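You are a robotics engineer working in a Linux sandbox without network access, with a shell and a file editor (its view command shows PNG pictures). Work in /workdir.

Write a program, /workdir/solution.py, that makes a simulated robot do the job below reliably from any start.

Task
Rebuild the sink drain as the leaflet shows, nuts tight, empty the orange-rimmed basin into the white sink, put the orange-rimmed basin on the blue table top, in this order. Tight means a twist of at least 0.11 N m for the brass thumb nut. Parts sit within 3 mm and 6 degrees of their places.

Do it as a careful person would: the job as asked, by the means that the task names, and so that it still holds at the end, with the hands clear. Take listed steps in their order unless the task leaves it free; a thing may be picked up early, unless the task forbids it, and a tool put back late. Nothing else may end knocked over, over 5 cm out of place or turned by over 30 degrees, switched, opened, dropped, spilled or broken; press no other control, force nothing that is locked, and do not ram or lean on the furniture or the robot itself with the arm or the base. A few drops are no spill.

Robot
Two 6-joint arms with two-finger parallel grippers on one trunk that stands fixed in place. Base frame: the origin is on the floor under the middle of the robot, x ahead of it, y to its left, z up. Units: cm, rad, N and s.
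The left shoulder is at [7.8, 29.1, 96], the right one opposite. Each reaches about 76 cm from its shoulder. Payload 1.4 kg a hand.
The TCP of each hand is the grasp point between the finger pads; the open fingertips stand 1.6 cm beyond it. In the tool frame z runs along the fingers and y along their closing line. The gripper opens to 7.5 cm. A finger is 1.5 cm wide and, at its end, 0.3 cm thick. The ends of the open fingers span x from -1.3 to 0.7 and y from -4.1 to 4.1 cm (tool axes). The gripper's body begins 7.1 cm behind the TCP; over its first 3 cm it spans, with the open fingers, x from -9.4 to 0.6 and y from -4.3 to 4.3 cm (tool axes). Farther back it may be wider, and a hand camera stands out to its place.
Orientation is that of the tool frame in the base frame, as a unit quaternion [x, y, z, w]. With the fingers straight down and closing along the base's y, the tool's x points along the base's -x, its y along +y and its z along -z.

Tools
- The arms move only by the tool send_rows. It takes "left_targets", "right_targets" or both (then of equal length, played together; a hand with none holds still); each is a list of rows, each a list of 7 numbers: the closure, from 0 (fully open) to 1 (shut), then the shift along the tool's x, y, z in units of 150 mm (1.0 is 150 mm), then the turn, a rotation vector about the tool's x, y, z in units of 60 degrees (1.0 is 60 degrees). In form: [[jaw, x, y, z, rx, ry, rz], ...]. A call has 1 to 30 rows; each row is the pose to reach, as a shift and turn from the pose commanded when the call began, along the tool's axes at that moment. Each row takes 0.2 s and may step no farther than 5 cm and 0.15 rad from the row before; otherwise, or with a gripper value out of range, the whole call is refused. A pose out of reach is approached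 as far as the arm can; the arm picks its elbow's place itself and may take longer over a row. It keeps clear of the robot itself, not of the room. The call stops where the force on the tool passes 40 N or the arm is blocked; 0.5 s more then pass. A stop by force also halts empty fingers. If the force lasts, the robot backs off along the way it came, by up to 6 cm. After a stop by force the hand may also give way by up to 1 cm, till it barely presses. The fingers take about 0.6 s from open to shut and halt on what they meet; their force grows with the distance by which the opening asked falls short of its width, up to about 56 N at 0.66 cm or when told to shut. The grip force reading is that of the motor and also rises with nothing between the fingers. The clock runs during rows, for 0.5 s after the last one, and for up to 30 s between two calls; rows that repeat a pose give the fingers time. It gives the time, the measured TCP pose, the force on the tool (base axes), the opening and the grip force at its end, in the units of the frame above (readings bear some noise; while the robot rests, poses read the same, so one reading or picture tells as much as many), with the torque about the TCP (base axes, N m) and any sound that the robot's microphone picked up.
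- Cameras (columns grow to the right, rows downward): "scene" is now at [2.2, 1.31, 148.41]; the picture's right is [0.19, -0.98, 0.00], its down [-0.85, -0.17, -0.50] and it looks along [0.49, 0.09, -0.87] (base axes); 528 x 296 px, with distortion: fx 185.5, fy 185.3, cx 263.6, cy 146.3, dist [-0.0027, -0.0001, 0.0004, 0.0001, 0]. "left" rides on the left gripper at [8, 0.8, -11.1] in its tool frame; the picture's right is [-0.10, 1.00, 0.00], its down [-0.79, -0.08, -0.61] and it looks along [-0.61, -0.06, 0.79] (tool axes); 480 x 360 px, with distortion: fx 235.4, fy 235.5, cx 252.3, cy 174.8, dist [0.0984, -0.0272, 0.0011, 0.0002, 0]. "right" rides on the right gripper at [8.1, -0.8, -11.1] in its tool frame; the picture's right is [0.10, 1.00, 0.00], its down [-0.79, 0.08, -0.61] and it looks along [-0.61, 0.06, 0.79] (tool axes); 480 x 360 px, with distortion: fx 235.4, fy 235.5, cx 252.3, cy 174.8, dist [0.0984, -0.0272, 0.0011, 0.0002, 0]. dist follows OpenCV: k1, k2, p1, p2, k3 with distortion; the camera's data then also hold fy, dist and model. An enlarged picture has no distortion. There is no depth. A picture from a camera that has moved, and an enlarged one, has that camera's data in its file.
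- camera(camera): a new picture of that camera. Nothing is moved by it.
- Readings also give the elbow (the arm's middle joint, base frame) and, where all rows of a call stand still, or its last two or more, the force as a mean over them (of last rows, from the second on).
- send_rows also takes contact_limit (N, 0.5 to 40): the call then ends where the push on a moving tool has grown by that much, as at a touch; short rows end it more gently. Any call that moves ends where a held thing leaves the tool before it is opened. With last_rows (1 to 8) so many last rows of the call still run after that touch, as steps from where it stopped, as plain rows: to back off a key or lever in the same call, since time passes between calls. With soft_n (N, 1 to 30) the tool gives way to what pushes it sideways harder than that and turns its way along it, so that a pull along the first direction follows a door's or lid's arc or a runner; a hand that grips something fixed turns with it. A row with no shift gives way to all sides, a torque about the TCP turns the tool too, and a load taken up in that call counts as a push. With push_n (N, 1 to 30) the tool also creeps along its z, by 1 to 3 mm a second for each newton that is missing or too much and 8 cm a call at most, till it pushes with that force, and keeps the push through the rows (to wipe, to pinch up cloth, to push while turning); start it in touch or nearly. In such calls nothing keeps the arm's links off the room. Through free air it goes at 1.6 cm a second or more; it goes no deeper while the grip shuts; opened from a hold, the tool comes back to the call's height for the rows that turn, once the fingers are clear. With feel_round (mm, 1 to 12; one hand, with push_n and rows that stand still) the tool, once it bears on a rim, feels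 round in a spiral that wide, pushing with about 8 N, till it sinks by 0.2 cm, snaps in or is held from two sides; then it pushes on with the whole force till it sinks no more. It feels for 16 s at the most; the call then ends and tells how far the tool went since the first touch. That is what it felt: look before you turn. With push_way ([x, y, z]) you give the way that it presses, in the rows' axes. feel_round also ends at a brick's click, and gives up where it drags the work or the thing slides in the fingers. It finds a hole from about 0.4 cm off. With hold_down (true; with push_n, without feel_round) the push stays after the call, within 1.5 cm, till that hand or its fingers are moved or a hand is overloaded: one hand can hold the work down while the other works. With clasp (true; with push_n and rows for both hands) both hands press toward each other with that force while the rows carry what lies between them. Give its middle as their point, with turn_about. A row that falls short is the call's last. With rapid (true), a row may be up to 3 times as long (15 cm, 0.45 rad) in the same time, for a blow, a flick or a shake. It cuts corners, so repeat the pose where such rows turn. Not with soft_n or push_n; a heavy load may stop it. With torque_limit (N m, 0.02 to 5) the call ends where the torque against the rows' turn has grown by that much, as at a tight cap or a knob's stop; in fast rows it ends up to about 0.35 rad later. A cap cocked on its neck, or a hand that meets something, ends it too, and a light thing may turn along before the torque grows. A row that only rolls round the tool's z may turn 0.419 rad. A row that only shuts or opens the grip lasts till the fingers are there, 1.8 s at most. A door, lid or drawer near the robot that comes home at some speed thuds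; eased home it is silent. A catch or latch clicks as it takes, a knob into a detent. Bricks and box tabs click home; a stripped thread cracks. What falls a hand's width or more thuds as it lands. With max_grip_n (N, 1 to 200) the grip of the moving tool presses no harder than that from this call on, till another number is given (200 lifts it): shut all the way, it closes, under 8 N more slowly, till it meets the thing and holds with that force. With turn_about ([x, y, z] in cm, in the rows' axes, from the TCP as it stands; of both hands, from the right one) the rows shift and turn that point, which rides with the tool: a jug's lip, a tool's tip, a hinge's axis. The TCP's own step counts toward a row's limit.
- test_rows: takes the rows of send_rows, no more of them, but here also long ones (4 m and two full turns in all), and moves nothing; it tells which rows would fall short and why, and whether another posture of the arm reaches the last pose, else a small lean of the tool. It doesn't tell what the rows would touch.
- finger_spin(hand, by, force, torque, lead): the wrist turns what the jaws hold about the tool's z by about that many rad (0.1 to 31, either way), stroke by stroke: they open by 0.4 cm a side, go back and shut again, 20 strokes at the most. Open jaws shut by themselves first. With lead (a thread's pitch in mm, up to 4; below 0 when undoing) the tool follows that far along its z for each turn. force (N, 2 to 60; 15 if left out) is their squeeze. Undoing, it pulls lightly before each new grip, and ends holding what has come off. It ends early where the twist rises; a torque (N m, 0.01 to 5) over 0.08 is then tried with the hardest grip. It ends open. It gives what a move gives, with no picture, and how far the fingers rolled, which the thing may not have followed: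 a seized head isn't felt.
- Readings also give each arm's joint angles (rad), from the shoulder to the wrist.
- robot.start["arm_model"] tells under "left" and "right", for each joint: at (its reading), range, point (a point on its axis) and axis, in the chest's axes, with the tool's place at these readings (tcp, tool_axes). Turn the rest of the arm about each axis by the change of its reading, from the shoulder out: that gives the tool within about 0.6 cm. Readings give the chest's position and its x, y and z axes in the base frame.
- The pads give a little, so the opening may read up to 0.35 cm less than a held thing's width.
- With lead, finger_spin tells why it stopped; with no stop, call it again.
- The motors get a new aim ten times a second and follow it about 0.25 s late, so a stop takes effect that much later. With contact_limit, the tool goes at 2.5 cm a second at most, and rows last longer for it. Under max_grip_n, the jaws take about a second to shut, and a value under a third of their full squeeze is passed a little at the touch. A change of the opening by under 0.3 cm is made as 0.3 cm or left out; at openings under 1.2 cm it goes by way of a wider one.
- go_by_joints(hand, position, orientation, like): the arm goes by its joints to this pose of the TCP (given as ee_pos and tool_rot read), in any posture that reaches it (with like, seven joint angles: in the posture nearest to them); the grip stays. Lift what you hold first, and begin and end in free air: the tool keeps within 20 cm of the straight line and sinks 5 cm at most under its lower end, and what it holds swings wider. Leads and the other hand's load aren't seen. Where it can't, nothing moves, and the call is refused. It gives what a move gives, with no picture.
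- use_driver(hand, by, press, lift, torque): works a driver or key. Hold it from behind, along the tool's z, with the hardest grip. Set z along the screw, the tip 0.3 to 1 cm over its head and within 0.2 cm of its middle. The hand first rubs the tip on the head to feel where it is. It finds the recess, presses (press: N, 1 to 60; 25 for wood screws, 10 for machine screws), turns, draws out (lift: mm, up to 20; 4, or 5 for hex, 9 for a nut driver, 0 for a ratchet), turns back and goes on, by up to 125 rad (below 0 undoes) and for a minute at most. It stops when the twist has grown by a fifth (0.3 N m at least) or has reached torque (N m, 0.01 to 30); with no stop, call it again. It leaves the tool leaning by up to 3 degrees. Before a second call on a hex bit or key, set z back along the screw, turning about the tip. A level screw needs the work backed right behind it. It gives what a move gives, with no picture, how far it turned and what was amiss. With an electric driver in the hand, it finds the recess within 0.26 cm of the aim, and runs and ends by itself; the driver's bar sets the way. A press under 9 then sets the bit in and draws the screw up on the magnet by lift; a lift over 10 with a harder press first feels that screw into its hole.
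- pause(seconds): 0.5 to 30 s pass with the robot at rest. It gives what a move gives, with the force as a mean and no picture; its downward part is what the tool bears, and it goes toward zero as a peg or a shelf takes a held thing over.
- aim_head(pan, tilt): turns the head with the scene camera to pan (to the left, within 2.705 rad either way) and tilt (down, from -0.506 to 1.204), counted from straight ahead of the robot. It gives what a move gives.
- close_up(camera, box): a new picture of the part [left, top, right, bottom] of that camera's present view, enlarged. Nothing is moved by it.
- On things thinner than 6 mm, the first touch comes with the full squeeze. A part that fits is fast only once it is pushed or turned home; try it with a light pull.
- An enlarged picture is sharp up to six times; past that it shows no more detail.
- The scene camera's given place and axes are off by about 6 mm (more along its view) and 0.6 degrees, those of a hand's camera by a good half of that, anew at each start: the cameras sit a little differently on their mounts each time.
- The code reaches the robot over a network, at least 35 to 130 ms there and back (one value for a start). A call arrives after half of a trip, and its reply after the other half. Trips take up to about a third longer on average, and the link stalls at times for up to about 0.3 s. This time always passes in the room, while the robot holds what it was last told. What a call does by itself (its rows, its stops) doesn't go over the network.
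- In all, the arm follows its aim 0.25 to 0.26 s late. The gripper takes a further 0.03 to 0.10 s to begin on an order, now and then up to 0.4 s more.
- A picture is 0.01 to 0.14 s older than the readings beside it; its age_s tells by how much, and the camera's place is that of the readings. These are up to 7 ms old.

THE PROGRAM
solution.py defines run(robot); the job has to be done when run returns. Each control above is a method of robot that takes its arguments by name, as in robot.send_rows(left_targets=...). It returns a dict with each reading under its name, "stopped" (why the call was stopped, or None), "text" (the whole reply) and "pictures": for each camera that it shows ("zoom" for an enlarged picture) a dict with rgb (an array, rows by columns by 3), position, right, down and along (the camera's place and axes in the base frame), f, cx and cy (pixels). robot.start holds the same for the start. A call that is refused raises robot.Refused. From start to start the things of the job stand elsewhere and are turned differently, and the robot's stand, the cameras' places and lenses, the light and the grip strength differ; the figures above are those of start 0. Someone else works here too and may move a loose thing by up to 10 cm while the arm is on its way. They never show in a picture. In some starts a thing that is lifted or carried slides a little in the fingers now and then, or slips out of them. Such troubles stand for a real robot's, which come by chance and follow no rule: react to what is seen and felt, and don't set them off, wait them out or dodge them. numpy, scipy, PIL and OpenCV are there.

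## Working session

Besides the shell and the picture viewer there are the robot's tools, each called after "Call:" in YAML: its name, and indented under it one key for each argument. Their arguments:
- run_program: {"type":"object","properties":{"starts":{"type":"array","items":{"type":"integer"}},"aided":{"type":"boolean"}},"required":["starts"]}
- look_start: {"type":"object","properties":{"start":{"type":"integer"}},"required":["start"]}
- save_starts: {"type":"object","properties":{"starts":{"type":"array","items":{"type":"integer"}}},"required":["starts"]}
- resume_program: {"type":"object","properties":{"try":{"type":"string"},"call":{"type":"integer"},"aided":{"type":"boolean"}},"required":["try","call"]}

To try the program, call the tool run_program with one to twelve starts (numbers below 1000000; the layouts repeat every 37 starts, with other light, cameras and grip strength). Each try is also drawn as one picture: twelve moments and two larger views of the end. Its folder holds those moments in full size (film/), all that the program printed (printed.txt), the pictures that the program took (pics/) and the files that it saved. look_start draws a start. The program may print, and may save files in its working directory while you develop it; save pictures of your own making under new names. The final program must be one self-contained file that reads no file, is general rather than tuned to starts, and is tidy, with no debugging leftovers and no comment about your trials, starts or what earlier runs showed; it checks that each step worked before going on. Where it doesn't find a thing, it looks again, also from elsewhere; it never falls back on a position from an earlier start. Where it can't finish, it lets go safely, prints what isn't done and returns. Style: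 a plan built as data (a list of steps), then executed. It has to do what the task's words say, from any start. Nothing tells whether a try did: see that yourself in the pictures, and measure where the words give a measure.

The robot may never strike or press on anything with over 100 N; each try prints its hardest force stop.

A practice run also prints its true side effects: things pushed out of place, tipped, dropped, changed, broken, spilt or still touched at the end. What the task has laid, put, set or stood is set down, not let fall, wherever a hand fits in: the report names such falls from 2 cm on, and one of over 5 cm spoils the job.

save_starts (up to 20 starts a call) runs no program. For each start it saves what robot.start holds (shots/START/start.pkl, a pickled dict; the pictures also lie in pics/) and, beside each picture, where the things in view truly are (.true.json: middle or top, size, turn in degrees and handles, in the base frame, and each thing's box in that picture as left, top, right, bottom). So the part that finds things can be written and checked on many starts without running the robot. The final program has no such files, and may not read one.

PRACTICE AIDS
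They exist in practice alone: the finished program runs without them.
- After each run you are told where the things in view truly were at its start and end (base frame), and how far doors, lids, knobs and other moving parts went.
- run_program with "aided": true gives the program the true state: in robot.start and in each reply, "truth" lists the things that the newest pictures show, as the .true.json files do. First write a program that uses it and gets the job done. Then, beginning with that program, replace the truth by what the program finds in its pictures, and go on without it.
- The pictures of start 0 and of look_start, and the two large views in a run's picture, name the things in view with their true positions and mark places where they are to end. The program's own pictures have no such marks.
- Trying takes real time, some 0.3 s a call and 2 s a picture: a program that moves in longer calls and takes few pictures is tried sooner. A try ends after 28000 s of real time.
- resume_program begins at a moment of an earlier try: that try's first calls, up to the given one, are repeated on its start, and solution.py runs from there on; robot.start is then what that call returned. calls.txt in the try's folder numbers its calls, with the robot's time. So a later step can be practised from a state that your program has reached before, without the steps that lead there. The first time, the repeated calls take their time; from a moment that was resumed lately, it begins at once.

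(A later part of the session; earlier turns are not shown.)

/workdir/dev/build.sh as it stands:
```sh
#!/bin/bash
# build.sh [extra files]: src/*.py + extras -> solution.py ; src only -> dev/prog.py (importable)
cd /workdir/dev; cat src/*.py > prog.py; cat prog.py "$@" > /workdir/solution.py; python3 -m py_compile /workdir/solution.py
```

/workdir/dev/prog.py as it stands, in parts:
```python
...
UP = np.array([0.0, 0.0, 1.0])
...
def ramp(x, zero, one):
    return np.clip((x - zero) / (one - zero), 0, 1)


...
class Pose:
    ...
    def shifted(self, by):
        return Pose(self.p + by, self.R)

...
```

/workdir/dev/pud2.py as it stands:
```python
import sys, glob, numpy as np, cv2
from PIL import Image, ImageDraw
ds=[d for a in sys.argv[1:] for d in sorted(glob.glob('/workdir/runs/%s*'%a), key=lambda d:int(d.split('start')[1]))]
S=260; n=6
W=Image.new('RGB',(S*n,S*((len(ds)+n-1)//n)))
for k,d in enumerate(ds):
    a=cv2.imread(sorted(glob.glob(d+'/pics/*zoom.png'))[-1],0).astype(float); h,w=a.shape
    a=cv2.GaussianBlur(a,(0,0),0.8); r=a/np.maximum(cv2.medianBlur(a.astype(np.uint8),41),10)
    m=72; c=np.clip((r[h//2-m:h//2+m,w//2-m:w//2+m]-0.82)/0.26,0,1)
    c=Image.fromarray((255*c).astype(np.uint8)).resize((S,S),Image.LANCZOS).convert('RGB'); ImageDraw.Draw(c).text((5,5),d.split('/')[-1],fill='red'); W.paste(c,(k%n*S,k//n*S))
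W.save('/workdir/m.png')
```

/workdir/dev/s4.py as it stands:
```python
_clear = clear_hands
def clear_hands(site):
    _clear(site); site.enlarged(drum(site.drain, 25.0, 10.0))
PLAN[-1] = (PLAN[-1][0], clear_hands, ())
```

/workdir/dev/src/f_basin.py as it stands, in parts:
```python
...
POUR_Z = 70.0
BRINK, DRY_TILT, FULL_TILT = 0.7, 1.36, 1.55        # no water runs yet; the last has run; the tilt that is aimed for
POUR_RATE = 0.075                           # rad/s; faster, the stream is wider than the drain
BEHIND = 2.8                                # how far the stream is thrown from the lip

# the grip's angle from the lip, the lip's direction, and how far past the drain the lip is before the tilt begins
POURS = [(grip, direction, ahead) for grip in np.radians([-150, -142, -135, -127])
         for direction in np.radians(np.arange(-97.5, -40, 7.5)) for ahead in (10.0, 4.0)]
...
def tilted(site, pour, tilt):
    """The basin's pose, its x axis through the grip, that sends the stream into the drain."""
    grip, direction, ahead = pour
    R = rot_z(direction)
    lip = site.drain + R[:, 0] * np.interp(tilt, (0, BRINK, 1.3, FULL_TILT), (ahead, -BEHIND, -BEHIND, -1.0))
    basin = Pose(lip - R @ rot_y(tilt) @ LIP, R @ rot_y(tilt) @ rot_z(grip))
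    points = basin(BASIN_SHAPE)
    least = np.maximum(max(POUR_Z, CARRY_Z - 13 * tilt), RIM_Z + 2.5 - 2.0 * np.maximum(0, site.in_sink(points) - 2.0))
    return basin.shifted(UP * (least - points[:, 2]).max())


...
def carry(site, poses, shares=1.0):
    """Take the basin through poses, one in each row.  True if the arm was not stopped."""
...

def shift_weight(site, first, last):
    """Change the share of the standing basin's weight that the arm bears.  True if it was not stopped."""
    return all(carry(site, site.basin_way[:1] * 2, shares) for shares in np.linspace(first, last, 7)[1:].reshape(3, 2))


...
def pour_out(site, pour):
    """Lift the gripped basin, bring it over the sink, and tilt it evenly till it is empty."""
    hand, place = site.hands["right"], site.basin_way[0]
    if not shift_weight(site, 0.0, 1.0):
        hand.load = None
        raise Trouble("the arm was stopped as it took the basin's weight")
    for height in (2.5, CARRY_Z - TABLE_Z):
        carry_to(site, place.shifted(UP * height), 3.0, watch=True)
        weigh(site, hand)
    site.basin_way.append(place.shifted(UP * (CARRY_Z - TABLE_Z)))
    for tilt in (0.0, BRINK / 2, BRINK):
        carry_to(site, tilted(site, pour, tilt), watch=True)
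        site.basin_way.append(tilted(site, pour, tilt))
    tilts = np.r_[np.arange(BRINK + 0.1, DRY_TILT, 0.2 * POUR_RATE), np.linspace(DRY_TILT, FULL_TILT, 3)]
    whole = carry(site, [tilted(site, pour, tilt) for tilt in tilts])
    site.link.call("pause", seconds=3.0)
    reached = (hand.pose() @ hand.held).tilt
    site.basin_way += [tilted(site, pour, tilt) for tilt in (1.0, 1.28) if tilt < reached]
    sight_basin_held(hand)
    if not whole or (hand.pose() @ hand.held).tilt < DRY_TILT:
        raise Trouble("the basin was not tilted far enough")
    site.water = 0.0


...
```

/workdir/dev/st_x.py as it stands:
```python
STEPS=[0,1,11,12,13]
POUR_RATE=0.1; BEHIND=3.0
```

Call:
run_program:
  starts: [41,42,46,53,54,55,56,39]
  aided: true

```text
start 41: the program ran to its end; ended at 137 s after 78 calls; force stops 0; side effects: spilled 9 ml or g; something was spilt; picture: runs/050_start41/film.png
truly, at the start (base frame, cm): teal trap cup middle [56.4, 34.2, 76.0], turned 26.0 degrees; orange float ball middle [45.9, 13.3, 75.1], turned -75.0 degrees; black seal ring middle [46.3, 44.2, 74.4], turned -17.0 degrees; blue dip funnel middle [44.8, 26.6, 75.7], turned -74.0 degrees; yellow hair sieve middle [32.5, 15.2, 74.7], turned 176.0 degrees; cream drain grate middle [60.1, 22.5, 75.1], turned -142.0 degrees; brass thumb nut middle [47.2, 35.9, 74.7], turned -164.0 degrees; brass thumb nut middle [39.3, 17.9, 74.7], turned -144.0 degrees; orange-rimmed basin middle [55.4, -51.2, 79.8], turned 28.0 degrees; blue table top top [62.9, -10.0, 74.0], turned -90.0 degrees; grey ball rest middle [35.9, 23.0, 74.2], turned -90.0 degrees
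truly, at the end (base frame, cm): teal trap cup middle [56.4, 34.2, 76.0], turned 26.0 degrees; orange float ball middle [45.9, 13.3, 75.1], turned -75.0 degrees; black seal ring middle [46.3, 44.2, 74.4], turned -17.0 degrees; blue dip funnel middle [44.8, 26.6, 75.7], turned -74.0 degrees; yellow hair sieve middle [32.5, 15.2, 74.7], turned 176.0 degrees; cream drain grate middle [60.1, 22.5, 75.1], turned -142.0 degrees; brass thumb nut middle [47.2, 35.9, 74.7], turned -164.0 degrees; brass thumb nut middle [39.3, 17.9, 74.7], turned -144.0 degrees; orange-rimmed basin middle [55.6, -51.9, 79.8], turned 25.0 degrees; blue table top top [62.9, -10.0, 74.0], turned -90.0 degrees; grey ball rest middle [35.9, 23.0, 74.2], turned -90.0 degrees
[78 137s p25] DONE

start 42: the program ran to its end; ended at 126 s after 81 calls; force stops 0; side effects: spilled 7 ml or g; picture: runs/050_start42/film.png
truly, at the start (base frame, cm): teal trap cup middle [34.7, 16.7, 76.0], turned -156.0 degrees; orange float ball middle [27.0, 5.7, 75.5], turned 153.0 degrees; black seal ring middle [31.8, 34.3, 74.4], turned -16.0 degrees; blue dip funnel middle [60.0, 8.3, 75.7], turned 28.0 degrees; yellow hair sieve middle [43.3, 15.4, 74.7], turned 40.0 degrees; cream drain grate middle [53.9, 32.7, 75.1], turned 134.0 degrees; brass thumb nut middle [62.5, 19.3, 74.7], turned 69.0 degrees; brass thumb nut middle [44.9, 44.2, 74.7], turned -47.0 degrees; orange-rimmed basin middle [45.0, -53.5, 79.8], turned -60.0 degrees; blue table top top [57.9, -10.0, 74.0], turned -90.0 degrees; grey ball rest middle [30.9, 23.0, 74.2], turned -90.0 degrees
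truly, at the end (base frame, cm): teal trap cup middle [34.7, 16.7, 76.0], turned -156.0 degrees; orange float ball middle [27.0, 5.7, 75.5], turned 153.0 degrees; black seal ring middle [31.8, 34.3, 74.4], turned -16.0 degrees; blue dip funnel middle [60.0, 8.3, 75.7], turned 28.0 degrees; yellow hair sieve middle [43.3, 15.4, 74.7], turned 40.0 degrees; cream drain grate middle [53.9, 32.7, 75.1], turned 134.0 degrees; brass thumb nut middle [62.5, 19.3, 74.7], turned 69.0 degrees; brass thumb nut middle [44.9, 44.2, 74.7], turned -47.0 degrees; orange-rimmed basin middle [44.6, -53.8, 79.8], turned -61.0 degrees; blue table top top [57.9, -10.0, 74.0], turned -90.0 degrees; grey ball rest middle [30.9, 23.0, 74.2], turned -90.0 degrees
[81 126s p26] DONE

start 46: the program ran to its end; ended at 128 s after 77 calls; force stops 0; side effects: spilled 5 ml or g; picture: runs/050_start46/film.png
truly, at the start (base frame, cm): teal trap cup middle [20.7, 32.9, 76.0], turned -152.0 degrees; orange float ball middle [20.3, 12.1, 75.1], turned 147.0 degrees; black seal ring middle [27.4, 11.5, 74.4], turned -89.0 degrees; blue dip funnel middle [45.1, 24.1, 75.7], turned 81.0 degrees; yellow hair sieve middle [40.5, 10.3, 74.7], turned 49.0 degrees; cream drain grate middle [36.8, 36.1, 75.1], turned -108.0 degrees; brass thumb nut middle [25.2, 19.5, 74.7], turned 179.0 degrees; brass thumb nut middle [27.7, 27.3, 74.7], turned 4.0 degrees; orange-rimmed basin middle [43.7, -50.5, 79.8], turned 29.0 degrees; blue table top top [47.9, -10.0, 74.0], turned -90.0 degrees; grey ball rest middle [20.9, 23.0, 74.2], turned -90.0 degrees
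truly, at the end (base frame, cm): teal trap cup middle [20.7, 32.9, 76.0], turned -152.0 degrees; orange float ball middle [20.3, 12.1, 75.1], turned 147.0 degrees; black seal ring middle [27.4, 11.5, 74.4], turned -89.0 degrees; blue dip funnel middle [45.1, 24.1, 75.7], turned 81.0 degrees; yellow hair sieve middle [40.5, 10.3, 74.7], turned 49.0 degrees; cream drain grate middle [36.8, 36.1, 75.1], turned -108.0 degrees; brass thumb nut middle [25.2, 19.5, 74.7], turned 179.0 degrees; brass thumb nut middle [27.7, 27.3, 74.7], turned 4.0 degrees; orange-rimmed basin middle [43.3, -51.3, 79.8], turned 25.0 degrees; blue table top top [47.9, -10.0, 74.0], turned -90.0 degrees; grey ball rest middle [20.9, 23.0, 74.2], turned -90.0 degrees
[77 128s p25] DONE

start 53: the program ran to its end; ended at 135 s after 78 calls; force stops 0; side effects: spilled 9 ml or g; something was spilt; picture: runs/050_start53/film.png
truly, at the start (base frame, cm): teal trap cup middle [45.8, 27.8, 76.0], turned 49.0 degrees; orange float ball middle [65.7, 15.1, 75.1], turned 166.0 degrees; black seal ring middle [43.2, 17.7, 74.4], turned -112.0 degrees; blue dip funnel middle [51.7, 12.4, 75.7], turned -91.0 degrees; yellow hair sieve middle [43.5, 38.7, 74.7], turned 4.0 degrees; cream drain grate middle [56.6, 23.1, 75.1], turned 5.0 degrees; brass thumb nut middle [31.8, 8.4, 74.7], turned 138.0 degrees; brass thumb nut middle [58.3, 32.9, 74.7], turned -6.0 degrees; orange-rimmed basin middle [52.6, -47.2, 79.8], turned -164.0 degrees; blue table top top [62.9, -10.0, 74.0], turned -90.0 degrees; grey ball rest middle [35.9, 23.0, 74.2], turned -90.0 degrees
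truly, at the end (base frame, cm): teal trap cup middle [45.8, 27.8, 76.0], turned 49.0 degrees; orange float ball middle [65.7, 15.1, 75.1], turned 166.0 degrees; black seal ring middle [43.2, 17.7, 74.4], turned -112.0 degrees; blue dip funnel middle [51.7, 12.4, 75.7], turned -91.0 degrees; yellow hair sieve middle [43.5, 38.7, 74.7], turned 4.0 degrees; cream drain grate middle [56.6, 23.1, 75.1], turned 5.0 degrees; brass thumb nut middle [31.8, 8.4, 74.7], turned 138.0 degrees; brass thumb nut middle [58.3, 32.9, 74.7], turned -6.0 degrees; orange-rimmed basin middle [52.7, -48.0, 79.8], turned -168.0 degrees; blue table top top [62.9, -10.0, 74.0], turned -90.0 degrees; grey ball rest middle [35.9, 23.0, 74.2], turned -90.0 degrees
[78 135s p25] DONE

start 54: the program ran to its end; ended at 130 s after 78 calls; force stops 0; side effects: spilled 6 ml or g; picture: runs/050_start54/film.png
truly, at the start (base frame, cm): teal trap cup middle [39.5, 50.1, 76.0], turned 70.0 degrees; orange float ball middle [26.2, 3.9, 75.5], turned -119.0 degrees; black seal ring middle [30.2, 19.0, 74.4], turned 134.0 degrees; blue dip funnel middle [45.5, 19.9, 75.7], turned -81.0 degrees; yellow hair sieve middle [58.5, 16.5, 74.7], turned 14.0 degrees; cream drain grate middle [54.1, 40.6, 75.1], turned 153.0 degrees; brass thumb nut middle [50.8, 26.8, 74.7], turned -169.0 degrees; brass thumb nut middle [37.0, 13.5, 74.7], turned -174.0 degrees; orange-rimmed basin middle [48.8, -46.6, 79.8], turned -20.0 degrees; blue table top top [57.9, -5.0, 74.0], turned -90.0 degrees; grey ball rest middle [30.9, 28.0, 74.2], turned -90.0 degrees
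truly, at the end (base frame, cm): teal trap cup middle [39.5, 50.1, 76.0], turned 70.0 degrees; orange float ball middle [26.2, 3.9, 75.5], turned -119.0 degrees; black seal ring middle [30.2, 19.0, 74.4], turned 134.0 degrees; blue dip funnel middle [45.5, 19.9, 75.7], turned -81.0 degrees; yellow hair sieve middle [58.5, 16.5, 74.7], turned 14.0 degrees; cream drain grate middle [54.1, 40.6, 75.1], turned 153.0 degrees; brass thumb nut middle [50.8, 26.8, 74.7], turned -169.0 degrees; brass thumb nut middle [37.0, 13.5, 74.7], turned -174.0 degrees; orange-rimmed basin middle [48.3, -47.2, 79.8], turned -25.0 degrees; blue table top top [57.9, -5.0, 74.0], turned -90.0 degrees; grey ball rest middle [30.9, 28.0, 74.2], turned -90.0 degrees
[78 130s p25] DONE

start 55: the program ran to its end; ended at 132 s after 79 calls; force stops 0; side effects: spilled 5 ml or g; picture: runs/050_start55/film.png
truly, at the start (base frame, cm): teal trap cup middle [33.6, 33.3, 76.0], turned 158.0 degrees; orange float ball middle [25.0, 48.6, 75.1], turned 151.0 degrees; black seal ring middle [48.1, 29.6, 74.4], turned 41.0 degrees; blue dip funnel middle [37.4, 49.8, 75.7], turned 16.0 degrees; yellow hair sieve middle [33.8, 41.2, 74.7], turned 97.0 degrees; cream drain grate middle [52.4, 44.2, 75.1], turned 15.0 degrees; brass thumb nut middle [20.9, 37.7, 74.7], turned 103.0 degrees; brass thumb nut middle [40.7, 36.3, 74.7], turned -129.0 degrees; orange-rimmed basin middle [39.5, -34.0, 79.8], turned -17.0 degrees; blue table top top [52.9, 5.0, 74.0], turned -90.0 degrees; grey ball rest middle [25.9, 38.0, 74.2], turned -90.0 degrees
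truly, at the end (base frame, cm): teal trap cup middle [33.6, 33.3, 76.0], turned 158.0 degrees; orange float ball middle [25.0, 48.6, 75.1], turned 151.0 degrees; black seal ring middle [48.1, 29.6, 74.4], turned 41.0 degrees; blue dip funnel middle [37.4, 49.8, 75.7], turned 16.0 degrees; yellow hair sieve middle [33.8, 41.2, 74.7], turned 97.0 degrees; cream drain grate middle [52.4, 44.2, 75.1], turned 15.0 degrees; brass thumb nut middle [20.9, 37.7, 74.7], turned 103.0 degrees; brass thumb nut middle [40.7, 36.3, 74.7], turned -129.0 degrees; orange-rimmed basin middle [39.5, -34.4, 79.8], turned -19.0 degrees; blue table top top [52.9, 5.0, 74.0], turned -90.0 degrees; grey ball rest middle [25.9, 38.0, 74.2], turned -90.0 degrees
[79 131s p25] DONE

start 56: the program ran to its end; ended at 135 s after 77 calls; force stops 0; side effects: spilled 7 ml or g; picture: runs/050_start56/film.png
truly, at the start (base frame, cm): teal trap cup middle [24.3, 34.7, 76.0], turned 168.0 degrees; orange float ball middle [34.1, 28.9, 75.1], turned 121.0 degrees; black seal ring middle [23.6, 14.4, 74.4], turned -109.0 degrees; blue dip funnel middle [33.7, 11.1, 75.7], turned -25.0 degrees; yellow hair sieve middle [47.5, 17.4, 74.7], turned -174.0 degrees; cream drain grate middle [48.3, 38.4, 75.1], turned -144.0 degrees; brass thumb nut middle [29.7, 40.8, 74.7], turned -169.0 degrees; brass thumb nut middle [21.3, 8.4, 74.7], turned -79.0 degrees; orange-rimmed basin middle [44.2, -48.0, 79.8], turned -124.0 degrees; blue table top top [52.9, -10.0, 74.0], turned -90.0 degrees; grey ball rest middle [25.9, 23.0, 74.2], turned -90.0 degrees
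truly, at the end (base frame, cm): teal trap cup middle [24.3, 34.7, 76.0], turned 168.0 degrees; orange float ball middle [34.1, 28.9, 75.1], turned 121.0 degrees; black seal ring middle [23.6, 14.4, 74.4], turned -109.0 degrees; blue dip funnel middle [33.7, 11.1, 75.7], turned -25.0 degrees; yellow hair sieve middle [47.5, 17.4, 74.7], turned -174.0 degrees; cream drain grate middle [48.3, 38.4, 75.1], turned -144.0 degrees; brass thumb nut middle [29.7, 40.8, 74.7], turned -169.0 degrees; brass thumb nut middle [21.3, 8.4, 74.7], turned -79.0 degrees; orange-rimmed basin middle [44.5, -48.7, 79.8], turned -127.0 degrees; blue table top top [52.9, -10.0, 74.0], turned -90.0 degrees; grey ball rest middle [25.9, 23.0, 74.2], turned -90.0 degrees
[77 135s p25] DONE

start 39: the program ran to its end; ended at 138 s after 82 calls; force stops 0; side effects: spilled 10 ml or g; something was spilt; picture: runs/050_start39/film.png
truly, at the start (base frame, cm): teal trap cup middle [28.4, 18.5, 76.0], turned 51.0 degrees; orange float ball middle [53.4, 11.5, 75.5], turned -47.0 degrees; black seal ring middle [36.3, 16.5, 74.4], turned 88.0 degrees; blue dip funnel middle [62.3, 20.3, 75.7], turned 109.0 degrees; yellow hair sieve middle [44.2, 22.7, 74.7], turned -106.0 degrees; cream drain grate middle [55.5, 43.1, 75.1], turned 123.0 degrees; brass thumb nut middle [33.5, 41.5, 74.7], turned 119.0 degrees; brass thumb nut middle [42.6, 39.2, 74.7], turned 68.0 degrees; orange-rimmed basin middle [50.1, -48.1, 79.8], turned -15.0 degrees; blue table top top [62.9, -5.0, 74.0], turned -90.0 degrees; grey ball rest middle [35.9, 28.0, 74.2], turned -90.0 degrees
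truly, at the end (base frame, cm): teal trap cup middle [28.4, 18.5, 76.0], turned 51.0 degrees; orange float ball middle [53.4, 11.5, 75.5], turned -47.0 degrees; black seal ring middle [36.3, 16.5, 74.4], turned 88.0 degrees; blue dip funnel middle [62.3, 20.3, 75.7], turned 109.0 degrees; yellow hair sieve middle [44.2, 22.7, 74.7], turned -106.0 degrees; cream drain grate middle [55.5, 43.1, 75.1], turned 123.0 degrees; brass thumb nut middle [33.5, 41.5, 74.7], turned 119.0 degrees; brass thumb nut middle [42.6, 39.2, 74.7], turned 68.0 degrees; orange-rimmed basin middle [49.9, -48.4, 79.8], turned -16.0 degrees; blue table top top [62.9, -5.0, 74.0], turned -90.0 degrees; grey ball rest middle [35.9, 28.0, 74.2], turned -90.0 degrees
[82 138s p26] DONE
```

```bash
cd /workdir/dev && printf 'STEPS=[0,1,11,12,13]\nPOUR_RATE=0.125; BEHIND=3.0\n' > st_x.py && ./build.sh dbg.py wrap.py s4.py st_x.py
```

```text
(no output)
```

Call:
run_program:
  starts: [41,42,46,53,54,55,56,39]
  aided: true

```text
start 41: the program ran to its end; ended at 177 s after 99 calls; force stops 0; side effects: spilled 10 ml or g; something was spilt; picture: runs/051_start41/film.png
truly, at the start (base frame, cm): teal trap cup middle [56.4, 34.2, 76.0], turned 26.0 degrees; orange float ball middle [45.9, 13.3, 75.1], turned -75.0 degrees; black seal ring middle [46.3, 44.2, 74.4], turned -17.0 degrees; blue dip funnel middle [44.8, 26.6, 75.7], turned -74.0 degrees; yellow hair sieve middle [32.5, 15.2, 74.7], turned 176.0 degrees; cream drain grate middle [60.1, 22.5, 75.1], turned -142.0 degrees; brass thumb nut middle [47.2, 35.9, 74.7], turned -164.0 degrees; brass thumb nut middle [39.3, 17.9, 74.7], turned -144.0 degrees; orange-rimmed basin middle [55.4, -51.2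, 79.8], turned 28.0 degrees; blue table top top [62.9, -10.0, 74.0], turned -90.0 degrees; grey ball rest middle [35.9, 23.0, 74.2], turned -90.0 degrees
truly, at the end (base frame, cm): teal trap cup middle [56.4, 34.2, 76.0], turned 26.0 degrees; orange float ball middle [45.9, 13.3, 75.1], turned -75.0 degrees; black seal ring middle [46.3, 44.2, 74.4], turned -17.0 degrees; blue dip funnel middle [44.8, 26.6, 75.7], turned -74.0 degrees; yellow hair sieve middle [32.5, 15.2, 74.7], turned 176.0 degrees; cream drain grate middle [60.1, 22.5, 75.1], turned -142.0 degrees; brass thumb nut middle [47.2, 35.9, 74.7], turned -164.0 degrees; brass thumb nut middle [39.3, 17.9, 74.7], turned -144.0 degrees; orange-rimmed basin middle [55.5, -52.4, 79.8], turned 23.0 degrees; blue table top top [62.9, -10.0, 74.0], turned -90.0 degrees; grey ball rest middle [35.9, 23.0, 74.2], turned -90.0 degrees
[99 176s p29] DONE

start 42: the program ran to its end; ended at 124 s after 80 calls; force stops 0; side effects: spilled 7 ml or g; picture: runs/051_start42/film.png
truly, at the start (base frame, cm): teal trap cup middle [34.7, 16.7, 76.0], turned -156.0 degrees; orange float ball middle [27.0, 5.7, 75.5], turned 153.0 degrees; black seal ring middle [31.8, 34.3, 74.4], turned -16.0 degrees; blue dip funnel middle [60.0, 8.3, 75.7], turned 28.0 degrees; yellow hair sieve middle [43.3, 15.4, 74.7], turned 40.0 degrees; cream drain grate middle [53.9, 32.7, 75.1], turned 134.0 degrees; brass thumb nut middle [62.5, 19.3, 74.7], turned 69.0 degrees; brass thumb nut middle [44.9, 44.2, 74.7], turned -47.0 degrees; orange-rimmed basin middle [45.0, -53.5, 79.8], turned -60.0 degrees; blue table top top [57.9, -10.0, 74.0], turned -90.0 degrees; grey ball rest middle [30.9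, 23.0, 74.2], turned -90.0 degrees
truly, at the end (base frame, cm): teal trap cup middle [34.7, 16.7, 76.0], turned -156.0 degrees; orange float ball middle [27.0, 5.7, 75.5], turned 153.0 degrees; black seal ring middle [31.8, 34.3, 74.4], turned -16.0 degrees; blue dip funnel middle [60.0, 8.3, 75.7], turned 28.0 degrees; yellow hair sieve middle [43.3, 15.4, 74.7], turned 40.0 degrees; cream drain grate middle [53.9, 32.7, 75.1], turned 134.0 degrees; brass thumb nut middle [62.5, 19.3, 74.7], turned 69.0 degrees; brass thumb nut middle [44.9, 44.2, 74.7], turned -47.0 degrees; orange-rimmed basin middle [44.7, -53.8, 79.8], turned -62.0 degrees; blue table top top [57.9, -10.0, 74.0], turned -90.0 degrees; grey ball rest middle [30.9, 23.0, 74.2], turned -90.0 degrees
[80 124s p26] DONE

start 46: the program ran to its end; ended at 132 s after 80 calls; force stops 0; side effects: spilled 8 ml or g; picture: runs/051_start46/film.png
truly, at the start (base frame, cm): teal trap cup middle [20.7, 32.9, 76.0], turned -152.0 degrees; orange float ball middle [20.3, 12.1, 75.1], turned 147.0 degrees; black seal ring middle [27.4, 11.5, 74.4], turned -89.0 degrees; blue dip funnel middle [45.1, 24.1, 75.7], turned 81.0 degrees; yellow hair sieve middle [40.5, 10.3, 74.7], turned 49.0 degrees; cream drain grate middle [36.8, 36.1, 75.1], turned -108.0 degrees; brass thumb nut middle [25.2, 19.5, 74.7], turned 179.0 degrees; brass thumb nut middle [27.7, 27.3, 74.7], turned 4.0 degrees; orange-rimmed basin middle [43.7, -50.5, 79.8], turned 29.0 degrees; blue table top top [47.9, -10.0, 74.0], turned -90.0 degrees; grey ball rest middle [20.9, 23.0, 74.2], turned -90.0 degrees
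truly, at the end (base frame, cm): teal trap cup middle [20.7, 32.9, 76.0], turned -152.0 degrees; orange float ball middle [20.3, 12.1, 75.1], turned 147.0 degrees; black seal ring middle [27.4, 11.5, 74.4], turned -89.0 degrees; blue dip funnel middle [45.1, 24.1, 75.7], turned 81.0 degrees; yellow hair sieve middle [40.5, 10.3, 74.7], turned 49.0 degrees; cream drain grate middle [36.8, 36.1, 75.1], turned -108.0 degrees; brass thumb nut middle [25.2, 19.5, 74.7], turned 179.0 degrees; brass thumb nut middle [27.7, 27.3, 74.7], turned 4.0 degrees; orange-rimmed basin middle [43.0, -51.2, 79.8], turned 24.0 degrees; blue table top top [47.9, -10.0, 74.0], turned -90.0 degrees; grey ball rest middle [20.9, 23.0, 74.2], turned -90.0 degrees
[80 132s p27] DONE

start 53: the program ran to its end; ended at 133 s after 77 calls; force stops 0; side effects: spilled 6 ml or g; picture: runs/051_start53/film.png
truly, at the start (base frame, cm): teal trap cup middle [45.8, 27.8, 76.0], turned 49.0 degrees; orange float ball middle [65.7, 15.1, 75.1], turned 166.0 degrees; black seal ring middle [43.2, 17.7, 74.4], turned -112.0 degrees; blue dip funnel middle [51.7, 12.4, 75.7], turned -91.0 degrees; yellow hair sieve middle [43.5, 38.7, 74.7], turned 4.0 degrees; cream drain grate middle [56.6, 23.1, 75.1], turned 5.0 degrees; brass thumb nut middle [31.8, 8.4, 74.7], turned 138.0 degrees; brass thumb nut middle [58.3, 32.9, 74.7], turned -6.0 degrees; orange-rimmed basin middle [52.6, -47.2, 79.8], turned -164.0 degrees; blue table top top [62.9, -10.0, 74.0], turned -90.0 degrees; grey ball rest middle [35.9, 23.0, 74.2], turned -90.0 degrees
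truly, at the end (base frame, cm): teal trap cup middle [45.8, 27.8, 76.0], turned 49.0 degrees; orange float ball middle [65.7, 15.1, 75.1], turned 166.0 degrees; black seal ring middle [43.2, 17.7, 74.4], turned -112.0 degrees; blue dip funnel middle [51.7, 12.4, 75.7], turned -91.0 degrees; yellow hair sieve middle [43.5, 38.7, 74.7], turned 4.0 degrees; cream drain grate middle [56.6, 23.1, 75.1], turned 5.0 degrees; brass thumb nut middle [31.8, 8.4, 74.7], turned 138.0 degrees; brass thumb nut middle [58.3, 32.9, 74.7], turned -6.0 degrees; orange-rimmed basin middle [52.8, -48.4, 79.8], turned -169.0 degrees; blue table top top [62.9, -10.0, 74.0], turned -90.0 degrees; grey ball rest middle [35.9, 23.0, 74.2], turned -90.0 degrees
[77 133s p25] DONE

start 54: the program ran to its end; ended at 128 s after 77 calls; force stops 0; side effects: spilled 7 ml or g; picture: runs/051_start54/film.png
truly, at the start (base frame, cm): teal trap cup middle [39.5, 50.1, 76.0], turned 70.0 degrees; orange float ball middle [26.2, 3.9, 75.5], turned -119.0 degrees; black seal ring middle [30.2, 19.0, 74.4], turned 134.0 degrees; blue dip funnel middle [45.5, 19.9, 75.7], turned -81.0 degrees; yellow hair sieve middle [58.5, 16.5, 74.7], turned 14.0 degrees; cream drain grate middle [54.1, 40.6, 75.1], turned 153.0 degrees; brass thumb nut middle [50.8, 26.8, 74.7], turned -169.0 degrees; brass thumb nut middle [37.0, 13.5, 74.7], turned -174.0 degrees; orange-rimmed basin middle [48.8, -46.6, 79.8], turned -20.0 degrees; blue table top top [57.9, -5.0, 74.0], turned -90.0 degrees; grey ball rest middle [30.9, 28.0, 74.2], turned -90.0 degrees
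truly, at the end (base frame, cm): teal trap cup middle [39.5, 50.1, 76.0], turned 70.0 degrees; orange float ball middle [26.2, 3.9, 75.5], turned -119.0 degrees; black seal ring middle [30.2, 19.0, 74.4], turned 134.0 degrees; blue dip funnel middle [45.5, 19.9, 75.7], turned -81.0 degrees; yellow hair sieve middle [58.5, 16.5, 74.7], turned 14.0 degrees; cream drain grate middle [54.1, 40.6, 75.1], turned 153.0 degrees; brass thumb nut middle [50.8, 26.8, 74.7], turned -169.0 degrees; brass thumb nut middle [37.0, 13.5, 74.7], turned -174.0 degrees; orange-rimmed basin middle [48.3, -47.1, 79.8], turned -24.0 degrees; blue table top top [57.9, -5.0, 74.0], turned -90.0 degrees; grey ball rest middle [30.9, 28.0, 74.2], turned -90.0 degrees
[77 128s p25] DONE

start 55: the program ran to its end; ended at 131 s after 78 calls; force stops 0; side effects: spilled 6 ml or g; picture: runs/051_start55/film.png
truly, at the start (base frame, cm): teal trap cup middle [33.6, 33.3, 76.0], turned 158.0 degrees; orange float ball middle [25.0, 48.6, 75.1], turned 151.0 degrees; black seal ring middle [48.1, 29.6, 74.4], turned 41.0 degrees; blue dip funnel middle [37.4, 49.8, 75.7], turned 16.0 degrees; yellow hair sieve middle [33.8, 41.2, 74.7], turned 97.0 degrees; cream drain grate middle [52.4, 44.2, 75.1], turned 15.0 degrees; brass thumb nut middle [20.9, 37.7, 74.7], turned 103.0 degrees; brass thumb nut middle [40.7, 36.3, 74.7], turned -129.0 degrees; orange-rimmed basin middle [39.5, -34.0, 79.8], turned -17.0 degrees; blue table top top [52.9, 5.0, 74.0], turned -90.0 degrees; grey ball rest middle [25.9, 38.0, 74.2], turned -90.0 degrees
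truly, at the end (base frame, cm): teal trap cup middle [33.6, 33.3, 76.0], turned 158.0 degrees; orange float ball middle [25.0, 48.6, 75.1], turned 151.0 degrees; black seal ring middle [48.1, 29.6, 74.4], turned 41.0 degrees; blue dip funnel middle [37.4, 49.8, 75.7], turned 16.0 degrees; yellow hair sieve middle [33.8, 41.2, 74.7], turned 97.0 degrees; cream drain grate middle [52.4, 44.2, 75.1], turned 15.0 degrees; brass thumb nut middle [20.9, 37.7, 74.7], turned 103.0 degrees; brass thumb nut middle [40.7, 36.3, 74.7], turned -129.0 degrees; orange-rimmed basin middle [39.4, -34.3, 79.8], turned -19.0 degrees; blue table top top [52.9, 5.0, 74.0], turned -90.0 degrees; grey ball rest middle [25.9, 38.0, 74.2], turned -90.0 degrees
[78 130s p25] DONE

start 56: the program ran to its end; ended at 133 s after 76 calls; force stops 0; side effects: spilled 7 ml or g; picture: runs/051_start56/film.png
truly, at the start (base frame, cm): teal trap cup middle [24.3, 34.7, 76.0], turned 168.0 degrees; orange float ball middle [34.1, 28.9, 75.1], turned 121.0 degrees; black seal ring middle [23.6, 14.4, 74.4], turned -109.0 degrees; blue dip funnel middle [33.7, 11.1, 75.7], turned -25.0 degrees; yellow hair sieve middle [47.5, 17.4, 74.7], turned -174.0 degrees; cream drain grate middle [48.3, 38.4, 75.1], turned -144.0 degrees; brass thumb nut middle [29.7, 40.8, 74.7], turned -169.0 degrees; brass thumb nut middle [21.3, 8.4, 74.7], turned -79.0 degrees; orange-rimmed basin middle [44.2, -48.0, 79.8], turned -124.0 degrees; blue table top top [52.9, -10.0, 74.0], turned -90.0 degrees; grey ball rest middle [25.9, 23.0, 74.2], turned -90.0 degrees
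truly, at the end (base frame, cm): teal trap cup middle [24.3, 34.7, 76.0], turned 168.0 degrees; orange float ball middle [34.1, 28.9, 75.1], turned 121.0 degrees; black seal ring middle [23.6, 14.4, 74.4], turned -109.0 degrees; blue dip funnel middle [33.7, 11.1, 75.7], turned -25.0 degrees; yellow hair sieve middle [47.5, 17.4, 74.7], turned -174.0 degrees; cream drain grate middle [48.3, 38.4, 75.1], turned -144.0 degrees; brass thumb nut middle [29.7, 40.8, 74.7], turned -169.0 degrees; brass thumb nut middle [21.3, 8.4, 74.7], turned -79.0 degrees; orange-rimmed basin middle [43.8, -48.5, 79.8], turned -127.0 degrees; blue table top top [52.9, -10.0, 74.0], turned -90.0 degrees; grey ball rest middle [25.9, 23.0, 74.2], turned -90.0 degrees
[76 133s p25] DONE

start 39: the program ran to its end; ended at 136 s after 81 calls; force stops 0; side effects: spilled 13 ml or g; something was spilt; picture: runs/051_start39/film.png
truly, at the start (base frame, cm): teal trap cup middle [28.4, 18.5, 76.0], turned 51.0 degrees; orange float ball middle [53.4, 11.5, 75.5], turned -47.0 degrees; black seal ring middle [36.3, 16.5, 74.4], turned 88.0 degrees; blue dip funnel middle [62.3, 20.3, 75.7], turned 109.0 degrees; yellow hair sieve middle [44.2, 22.7, 74.7], turned -106.0 degrees; cream drain grate middle [55.5, 43.1, 75.1], turned 123.0 degrees; brass thumb nut middle [33.5, 41.5, 74.7], turned 119.0 degrees; brass thumb nut middle [42.6, 39.2, 74.7], turned 68.0 degrees; orange-rimmed basin middle [50.1, -48.1, 79.8], turned -15.0 degrees; blue table top top [62.9, -5.0, 74.0], turned -90.0 degrees; grey ball rest middle [35.9, 28.0, 74.2], turned -90.0 degrees
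truly, at the end (base frame, cm): teal trap cup middle [28.4, 18.5, 76.0], turned 51.0 degrees; orange float ball middle [53.4, 11.5, 75.5], turned -47.0 degrees; black seal ring middle [36.3, 16.5, 74.4], turned 88.0 degrees; blue dip funnel middle [62.3, 20.3, 75.7], turned 109.0 degrees; yellow hair sieve middle [44.2, 22.7, 74.7], turned -106.0 degrees; cream drain grate middle [55.5, 43.1, 75.1], turned 123.0 degrees; brass thumb nut middle [33.5, 41.5, 74.7], turned 119.0 degrees; brass thumb nut middle [42.6, 39.2, 74.7], turned 68.0 degrees; orange-rimmed basin middle [49.8, -48.5, 79.8], turned -15.0 degrees; blue table top top [62.9, -5.0, 74.0], turned -90.0 degrees; grey ball rest middle [35.9, 28.0, 74.2], turned -90.0 degrees
[81 136s p26] DONE
```

```bash
cd /workdir/dev && python3 pud2.py 049 050 051 && sed -i 's/S=260; n=6/S=200; n=8/' pud2.py && python3 pud2.py 049 050 051
```

```text
(no output)
```

View /workdir/m.png

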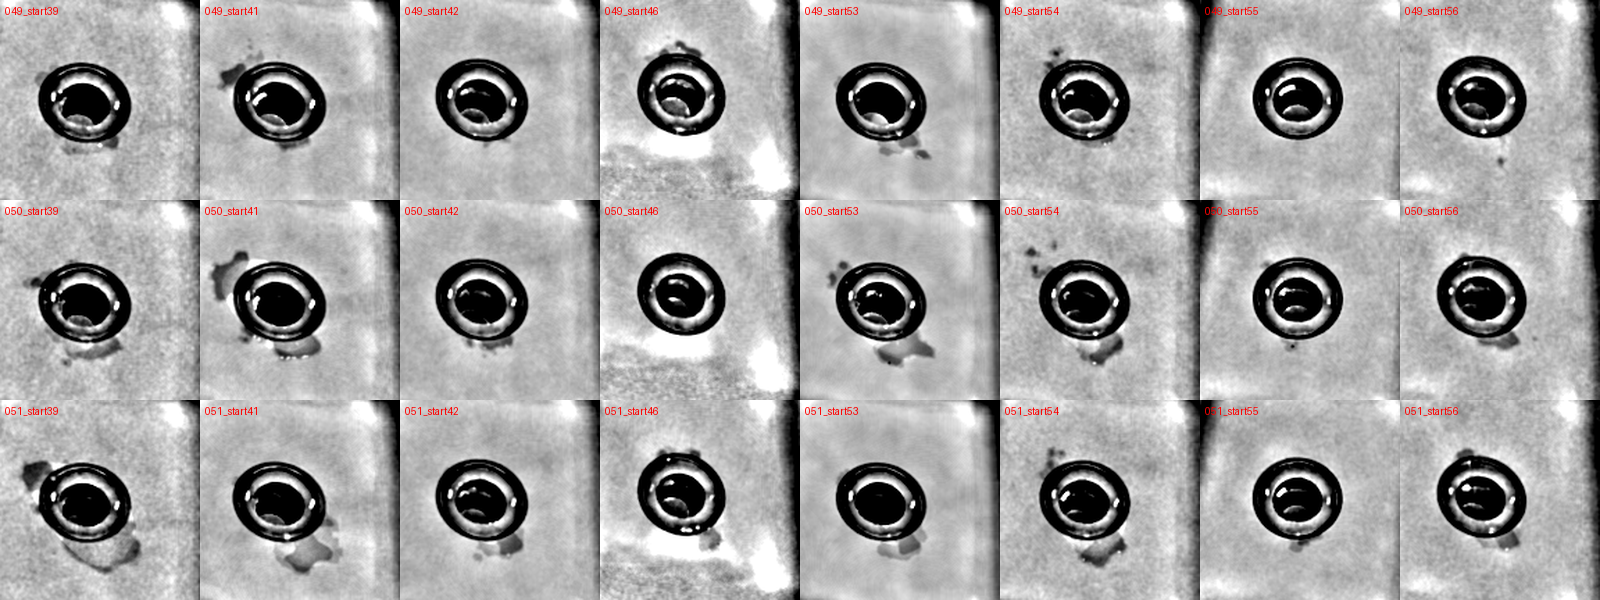

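```bash
cd /workdir/dev && grep -v "fit#" ../runs/051_start41/lines.txt | sed -n '/empty the basin/,/n2[0-9] /p' | cut -c1-220 | head -60; grep -c "TROUBLE\|>>" ../runs/049*/lines.txt ../runs/05[01]*/lines.txt | grep -v ":0"
```

```text
[23 42s p11] ===== empty the basin into the sink
[23 42s p11] > grip_basin 
[25 48s p12] < basin_in  p12 = [ 54.14 -51.61  75.43]  basin[ 55.4 -51.2  79.8] y28.0 t0
[25 48s p12] < find_basin  = [ 54.14 -51.61  74.  ]  basin[ 55.4 -51.2  79.8] y28.0 t0
[28 54s p13] < basin_in  p13 = [ 54.64 -52.73  74.31]  basin[ 55.4 -51.2  79.8] y28.0 t0
[28 54s p13] < plan_pour  R [ 54.64 -52.73  74.31] 0.47 = (2.66 (-2.62 -0.92 4.00)) (5.8s) basin[ 55.4 -51.2  79.8] y28.0 t0
[30 66s p13] creep r tip [ 40.46 -45.31  87.52] miss [0.   0.03 0.03] F [0. 0. 0.] gap 4.99  basin[ 55.4 -51.2  79.8] y28.0 t0
[32 67s p14] creep r tip [ 40.7  -45.95  86.33] miss [ 0.12 -0.07  0.15] F [ 0. -0.  0.] gap 4.99  basin[ 55.4 -51.2  79.8] y28.0 t0
[33 69s p14] creep r tip [ 41.79 -46.52  84.91] miss [ 0.1  -0.07 -0.02] F [-1. -1.  1.] gap 4.99  basin[ 55.4 -51.2  79.8] y28.0 t0
[34 70s p14] creep r tip [ 42.88 -47.15  83.27] miss [0.07 0.   0.02] F [ 0. -0.  1.] gap 4.99  basin[ 55.4 -51.2  79.8] y28.0 t0
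[35 72s p14] creep r tip [ 43.88 -47.71  81.87] miss [ 0.05  0.06 -0.01] F [-1.  0.  1.] gap 4.99  basin[ 55.4 -51.2  79.8] y28.0 t0
[36 73s p14] creep r tip [ 44.77 -48.1   80.71] miss [-0.04  0.03 -0.04] F [-1.  1.  2.] gap 4.99  basin[ 55.4 -51.2  79.8] y28.0 t0
[37 75s p14] set_gap r 0.00 -> 1.87 57N basin[ 54.9 -52.   80.6] y24.0 t5
[37 75s p14] < grip_basin = (-2.62 -0.92 4.00) (6.3s) basin[ 54.9 -52.   80.6] y24.0 t5
[38 76s p14] carry True n2 miss [ 0.13 -0.18  0.02] 0.013 lag 2.9 F [-1. -0.  1.] gap 1.87 w 4.2 held [ 53.97 -52.84  74.28] ax[ 0.5 -0.4] basin[ 54.9 -52.   80.6] y24.0 t5
[39 77s p14] carry True n2 miss [ 0.05 -0.04 -0.06] 0.012 lag 5.4 F [ 0. -0. -3.] gap 1.87 w 4.2 held [ 54.05 -53.01  74.38] ax[ 0.5 -0.4] basin[ 55.  -52.   80.6] y24.0 t5
[40 78s p14]   >> send_rows stopped in row 2 (right hand): the arm was blocked; the commanded pose is now the measured one
[40 78s p14] carry False n2 miss [-0.03 -0.13  0.09] 0.012 lag 0.0 F [ 1. -1.  3.] gap 1.87 w 4.2 held [ 54.17 -52.87  74.24] ax[0.6 0.1] basin[ 55.2 -52.   80.6] y25.0 t5
[40 78s p14] TROUBLE the arm was stopped as it took the basin's weight basin[ 55.2 -52.   80.6] y25.0 t5
[40 78s p14] > set_basin_down 
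[41 80s p14] set_gap r 5.00 -> 4.97 0N basin[ 55.5 -52.1  79.8] y25.0 t0
[42 82s p14] < set_basin_down = None  basin[ 55.5 -52.1  79.8] y25.0 t0
[42 82s p14] > grip_basin 
[44 87s p15] < basin_in  p15 = [ 54.22 -52.5   75.42]  basin[ 55.5 -52.1  79.8] y25.0 t0
[44 87s p15] < find_basin  = [ 54.22 -52.5   74.  ]  basin[ 55.5 -52.1  79.8] y25.0 t0
[47 92s p16] < basin_in  p16 = [ 54.7  -53.61  74.31]  basin[ 55.5 -52.1  79.8] y25.0 t0
[47 92s p16] < plan_pour  R [ 54.7  -53.61  74.31] 0.40 = (2.76 (-2.62 -0.92 4.00)) (5.5s) basin[ 55.5 -52.1  79.8] y25.0 t0
[49 105s p16] creep r tip [ 40.03 -47.76  87.94] miss [-0.18  0.14 -0.39] F [-1.  1.  0.] gap 4.97  basin[ 55.5 -52.1  79.8] y25.0 t0
[51 106s p17] creep r tip [ 40.58 -48.24  86.68] miss [-0.19  0.04 -0.25] F [-2.  2.  1.] gap 4.97  basin[ 55.5 -52.1  79.8] y25.0 t0
[52 108s p17] creep r tip [ 41.55 -48.64  84.86] miss [-0.04 -0.01 -0.02] F [-0.  0.  0.] gap 4.97  basin[ 55.5 -52.1  79.8] y25.0 t0
[53 110s p17] creep r tip [ 42.72 -49.12  83.4 ] miss [-0.09  0.02 -0.16] F [-2.  1. -0.] gap 4.97  basin[ 55.5 -52.1  79.8] y25.0 t0
[54 111s p17] creep r tip [ 43.73 -49.42  81.92] miss [-0.09 -0.08 -0.11] F [-1.  1.  1.] gap 4.97  basin[ 55.5 -52.1  79.8] y25.0 t0
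[55 112s p17] creep r tip [ 44.54 -49.89  80.69] miss [-0.06  0.04 -0.08] F [-1.  0.  0.] gap 4.97  basin[ 55.5 -52.1  79.8] y25.0 t0
[56 114s p17] set_gap r 0.00 -> 1.94 57N basin[ 55.2 -52.6  80.8] y22.0 t6
[56 114s p17] < grip_basin = (-2.62 -0.92 4.00) (6.0s) basin[ 55.2 -52.6  80.8] y22.0 t6
[57 115s p17] carry True n2 miss [ 0.16 -0.11  0.19] 0.009 lag 2.2 F [-2.  0. -1.] gap 1.94 w 4.2 held [ 54.3  -53.7   74.26] ax[-0.5 -0.2] basin[ 55.2 -52.6  80.9] y22.0 t7
[58 116s p17] carry True n2 miss [0.13 0.02 0.12] 0.016 lag 4.7 F [-2.  2. -2.] gap 1.94 w 4.2 held [ 54.39 -53.8   74.42] ax[-0.9 -0.1] basin[ 55.2 -52.5  80.9] y23.0 t7
[59 117s p17] carry True n2 miss [-0.44  0.19 -0.39] 0.049 lag 6.5 F [ 1. -1. -7.] gap 1.92 w 4.2 held [ 55.18 -54.04  75.33] ax[-2.4  1.2] basin[ 55.7 -52.7  81.7] y23.0 t9
[60 119s p17] carry True n5 miss [-0.33  0.1  -0.22] 0.044 lag 6.7 F [-0.  1. -6.] gap 1.92 w 4.2 held [ 55.05 -53.92  77.59] ax[-2.2  0.9] basin[ 55.6 -52.7  83.9] y23.0 t9
[61 119s p18] sight_basin_held sup 0.52 seen 0.21 swing [ 0.1  4.5 -0.5] tilt 8.2 basin[ 55.6 -52.7  83.9] y23.0 t9
[62 120s p18] carry True n4 miss [ 0.85 -0.34  0.85] 0.016 lag 6.7 F [ 0. -0. -7.] gap 1.92 w 3.0 held [ 53.44 -53.45  78.36] ax[ 0.7 -0.6] basin[ 54.1 -52.4  83.5] y22.0 t1
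[63 120s p19] sight_basin_held sup 0.64 seen 0.20 swing [ 1.8  6.5 -0.5] tilt 1.8 basin[ 54.1 -52.4  83.5] y22.0 t1
[64 123s p19] carry True n8 miss [ 0.45 -0.09  0.67] 0.017 lag 6.6 F [ 4. -2. -6.] gap 1.92 w 3.4 held [ 51.98 -41.65  78.97] ax[-1.   2.5] basin[ 52.4 -40.1  83.8] y23.0 t0
[65 123s p20] sight_basin_held sup 0.67 seen 0.20 swing [ 1.8  6.4 -0.5] tilt 2.6 basin[ 52.4 -40.1  83.8] y23.0 t0
[66 125s p20] carry True n8 miss [0.62 0.12 0.69] 0.029 lag 6.1 F [-1. -1. -6.] gap 1.92 w 3.4 held [ 49.67 -29.44  78.83] ax[-0.8  2.3] basin[ 50.1 -27.9  83.8] y24.0 t1
[67 125s p21] sight_basin_held sup 0.69 seen 0.20 swing [ 1.6  6.3 -0.5] tilt 2.2 basin[ 50.1 -27.9  83.8] y24.0 t1
[68 127s p21] carry True n8 miss [0.63 0.27 0.87] 0.032 lag 5.1 F [-1. -1. -7.] gap 1.92 w 3.4 held [ 47.52 -17.19  78.52] ax[-0.9  1.7] basin[ 48.  -15.7  83.5] y24.0 t1
[69 127s p22] sight_basin_held sup 0.62 seen 0.20 swing [ 1.8  6.4 -0.5] tilt 2.2 basin[ 48.  -15.7  83.5] y24.0 t1
[70 130s p22] carry True n8 miss [0.58 0.19 0.93] 0.032 lag 4.5 F [ 0. -2. -7.] gap 1.92 w 3.4 held [45.39 -4.66 78.24] ax[-0.5  0.9] basin[46.  -3.4 83.2] y24.0 t0
[71 130s p23] sight_basin_held sup 0.69 seen 0.20 swing [ 1.6  6.3 -0.5] tilt 0.9 basin[46.  -3.5 83.1] y24.0 t0
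[72 131s p23] carry True n1 miss [0.48 0.24 0.82] 0.023 lag 4.4 F [-2. -3. -6.] gap 1.92 w 3.4 held [45.2  -3.17 78.3 ] ax[-0.6  0.3] basin[45.7 -1.9 83.3] y24.0 t0
[73 131s p24] sight_basin_held sup 0.67 seen 0.20 swing [ 1.7  6.3 -0.5] tilt 0.7 basin[45.6 -2.1 83.2] y24.0 t0
[74 132s p24] carry True n5 miss [ 0.74 -0.    1.07] 0.027 lag 5.0 F [ 1.  1. -7.] gap 1.92 w 3.4 held [40.91  2.21 77.77] ax[ 11.8 -14.7] basin[42.5  1.9 82.2] y25.0 t20
[75 132s p25] sight_basin_held sup 0.62 seen 0.20 swing [ 1.7  6.3 -0.5] tilt 19.2 basin[42.5  1.9 82.2] y25.0 t20
[76 134s p25] carry True n5 miss [ 0.87 -0.09  1.35] 0.031 lag 5.7 F [-1.  1. -7.] gap 1.92 w 3.4 held [37.99  5.81 81.58] ax[ 22.7 -28.1] basin[40.5  4.1 85. ] y27.0 t40
[77 134s p26] sight_basin_held sup 0.64 seen 0.20 swing [ 2.   6.6 -0.5] tilt 38.7 basin[40.5  4.1 85. ] y27.0 t40
[78 140s p26] carry True n26 miss [ 0.64 -0.05  0.35] 0.023 lag 1.3 F [-2. -0. -3.] gap 1.90 w 3.4 held [43.34 -0.97 85.72] ax[ 35.1 -45.2] basin[47.5 -4.2 85.3] y37.0 t89
../runs/051_start41/lines.txt:2
```

```bash
cd /workdir/dev && python3 - <<'EOF'
import re
p='src/f_basin.py'; s=open(p).read()
s=s.replace('''BRINK, DRY_TILT, FULL_TILT = 0.7, 1.36, 1.55        # no water runs yet; the last has run; the tilt that is aimed for
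POUR_RATE = 0.075                           # rad/s; faster, the stream is wider than the drain
BEHIND = 2.8                                # how far the stream is thrown from the lip
''','''BRINK, DRY_TILT, FULL_TILT = 0.7, 1.36, 1.55        # no water runs yet; the last has run; the tilt that is aimed for
THROW = np.array([2.8, -0.25, 0.0])         # where the stream lands, from the lip

# the tilt in each row: poured faster, the stream is wider than the drain; slower, it runs down the basin's wall
POUR_TILTS = np.interp(np.arange(1, 37), (0, 2, 4, 21, 30, 34, 36), (BRINK, 0.785, 0.835, 1.09, 1.28, 1.38, FULL_TILT))
''')
s=s.replace('''    lip = site.drain + R[:, 0] * np.interp(tilt, (0, BRINK, 1.3, FULL_TILT), (ahead, -BEHIND, -BEHIND, -1.0))
''','''    lip = site.drain + R[:, 0] * np.interp(tilt, (0, BRINK, 1.3, FULL_TILT), (ahead + 2.8, 0.0, 0.0, 1.8)) - R @ THROW
''')
s=s.replace('''def shift_weight(site, first, last):
    """Change the share of the standing basin's weight that the arm bears.  True if it was not stopped."""
    return all(carry(site, site.basin_way[:1] * 2, shares) for shares in np.linspace(first, last, 7)[1:].reshape(3, 2))
''','''def shift_weight(site, first, last, lift=0.0):
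    """Change the share of the standing basin's weight that the arm bears.  True if it was not stopped."""
    return all(carry(site, [site.basin_way[0].shifted(UP * lift * ramp(share, 0.67, 1.0)) for share in shares], shares)
               for shares in np.linspace(first, last, 7)[1:].reshape(3, 2))
''')
s=s.replace("if not shift_weight(site, 0.0, 1.0):","if not shift_weight(site, 0.0, 1.0, lift=1.2):")
s=s.replace('''    tilts = np.r_[np.arange(BRINK + 0.1, DRY_TILT, 0.2 * POUR_RATE), np.linspace(DRY_TILT, FULL_TILT, 3)]
    whole = carry(site, [tilted(site, pour, tilt) for tilt in tilts])
''','''    whole = carry(site, [tilted(site, pour, tilt) for tilt in POUR_TILTS])
''')
open(p,'w').write(s)
EOF
./build.sh dbg.py wrap.py s4.py
```

```text
(no output)
```

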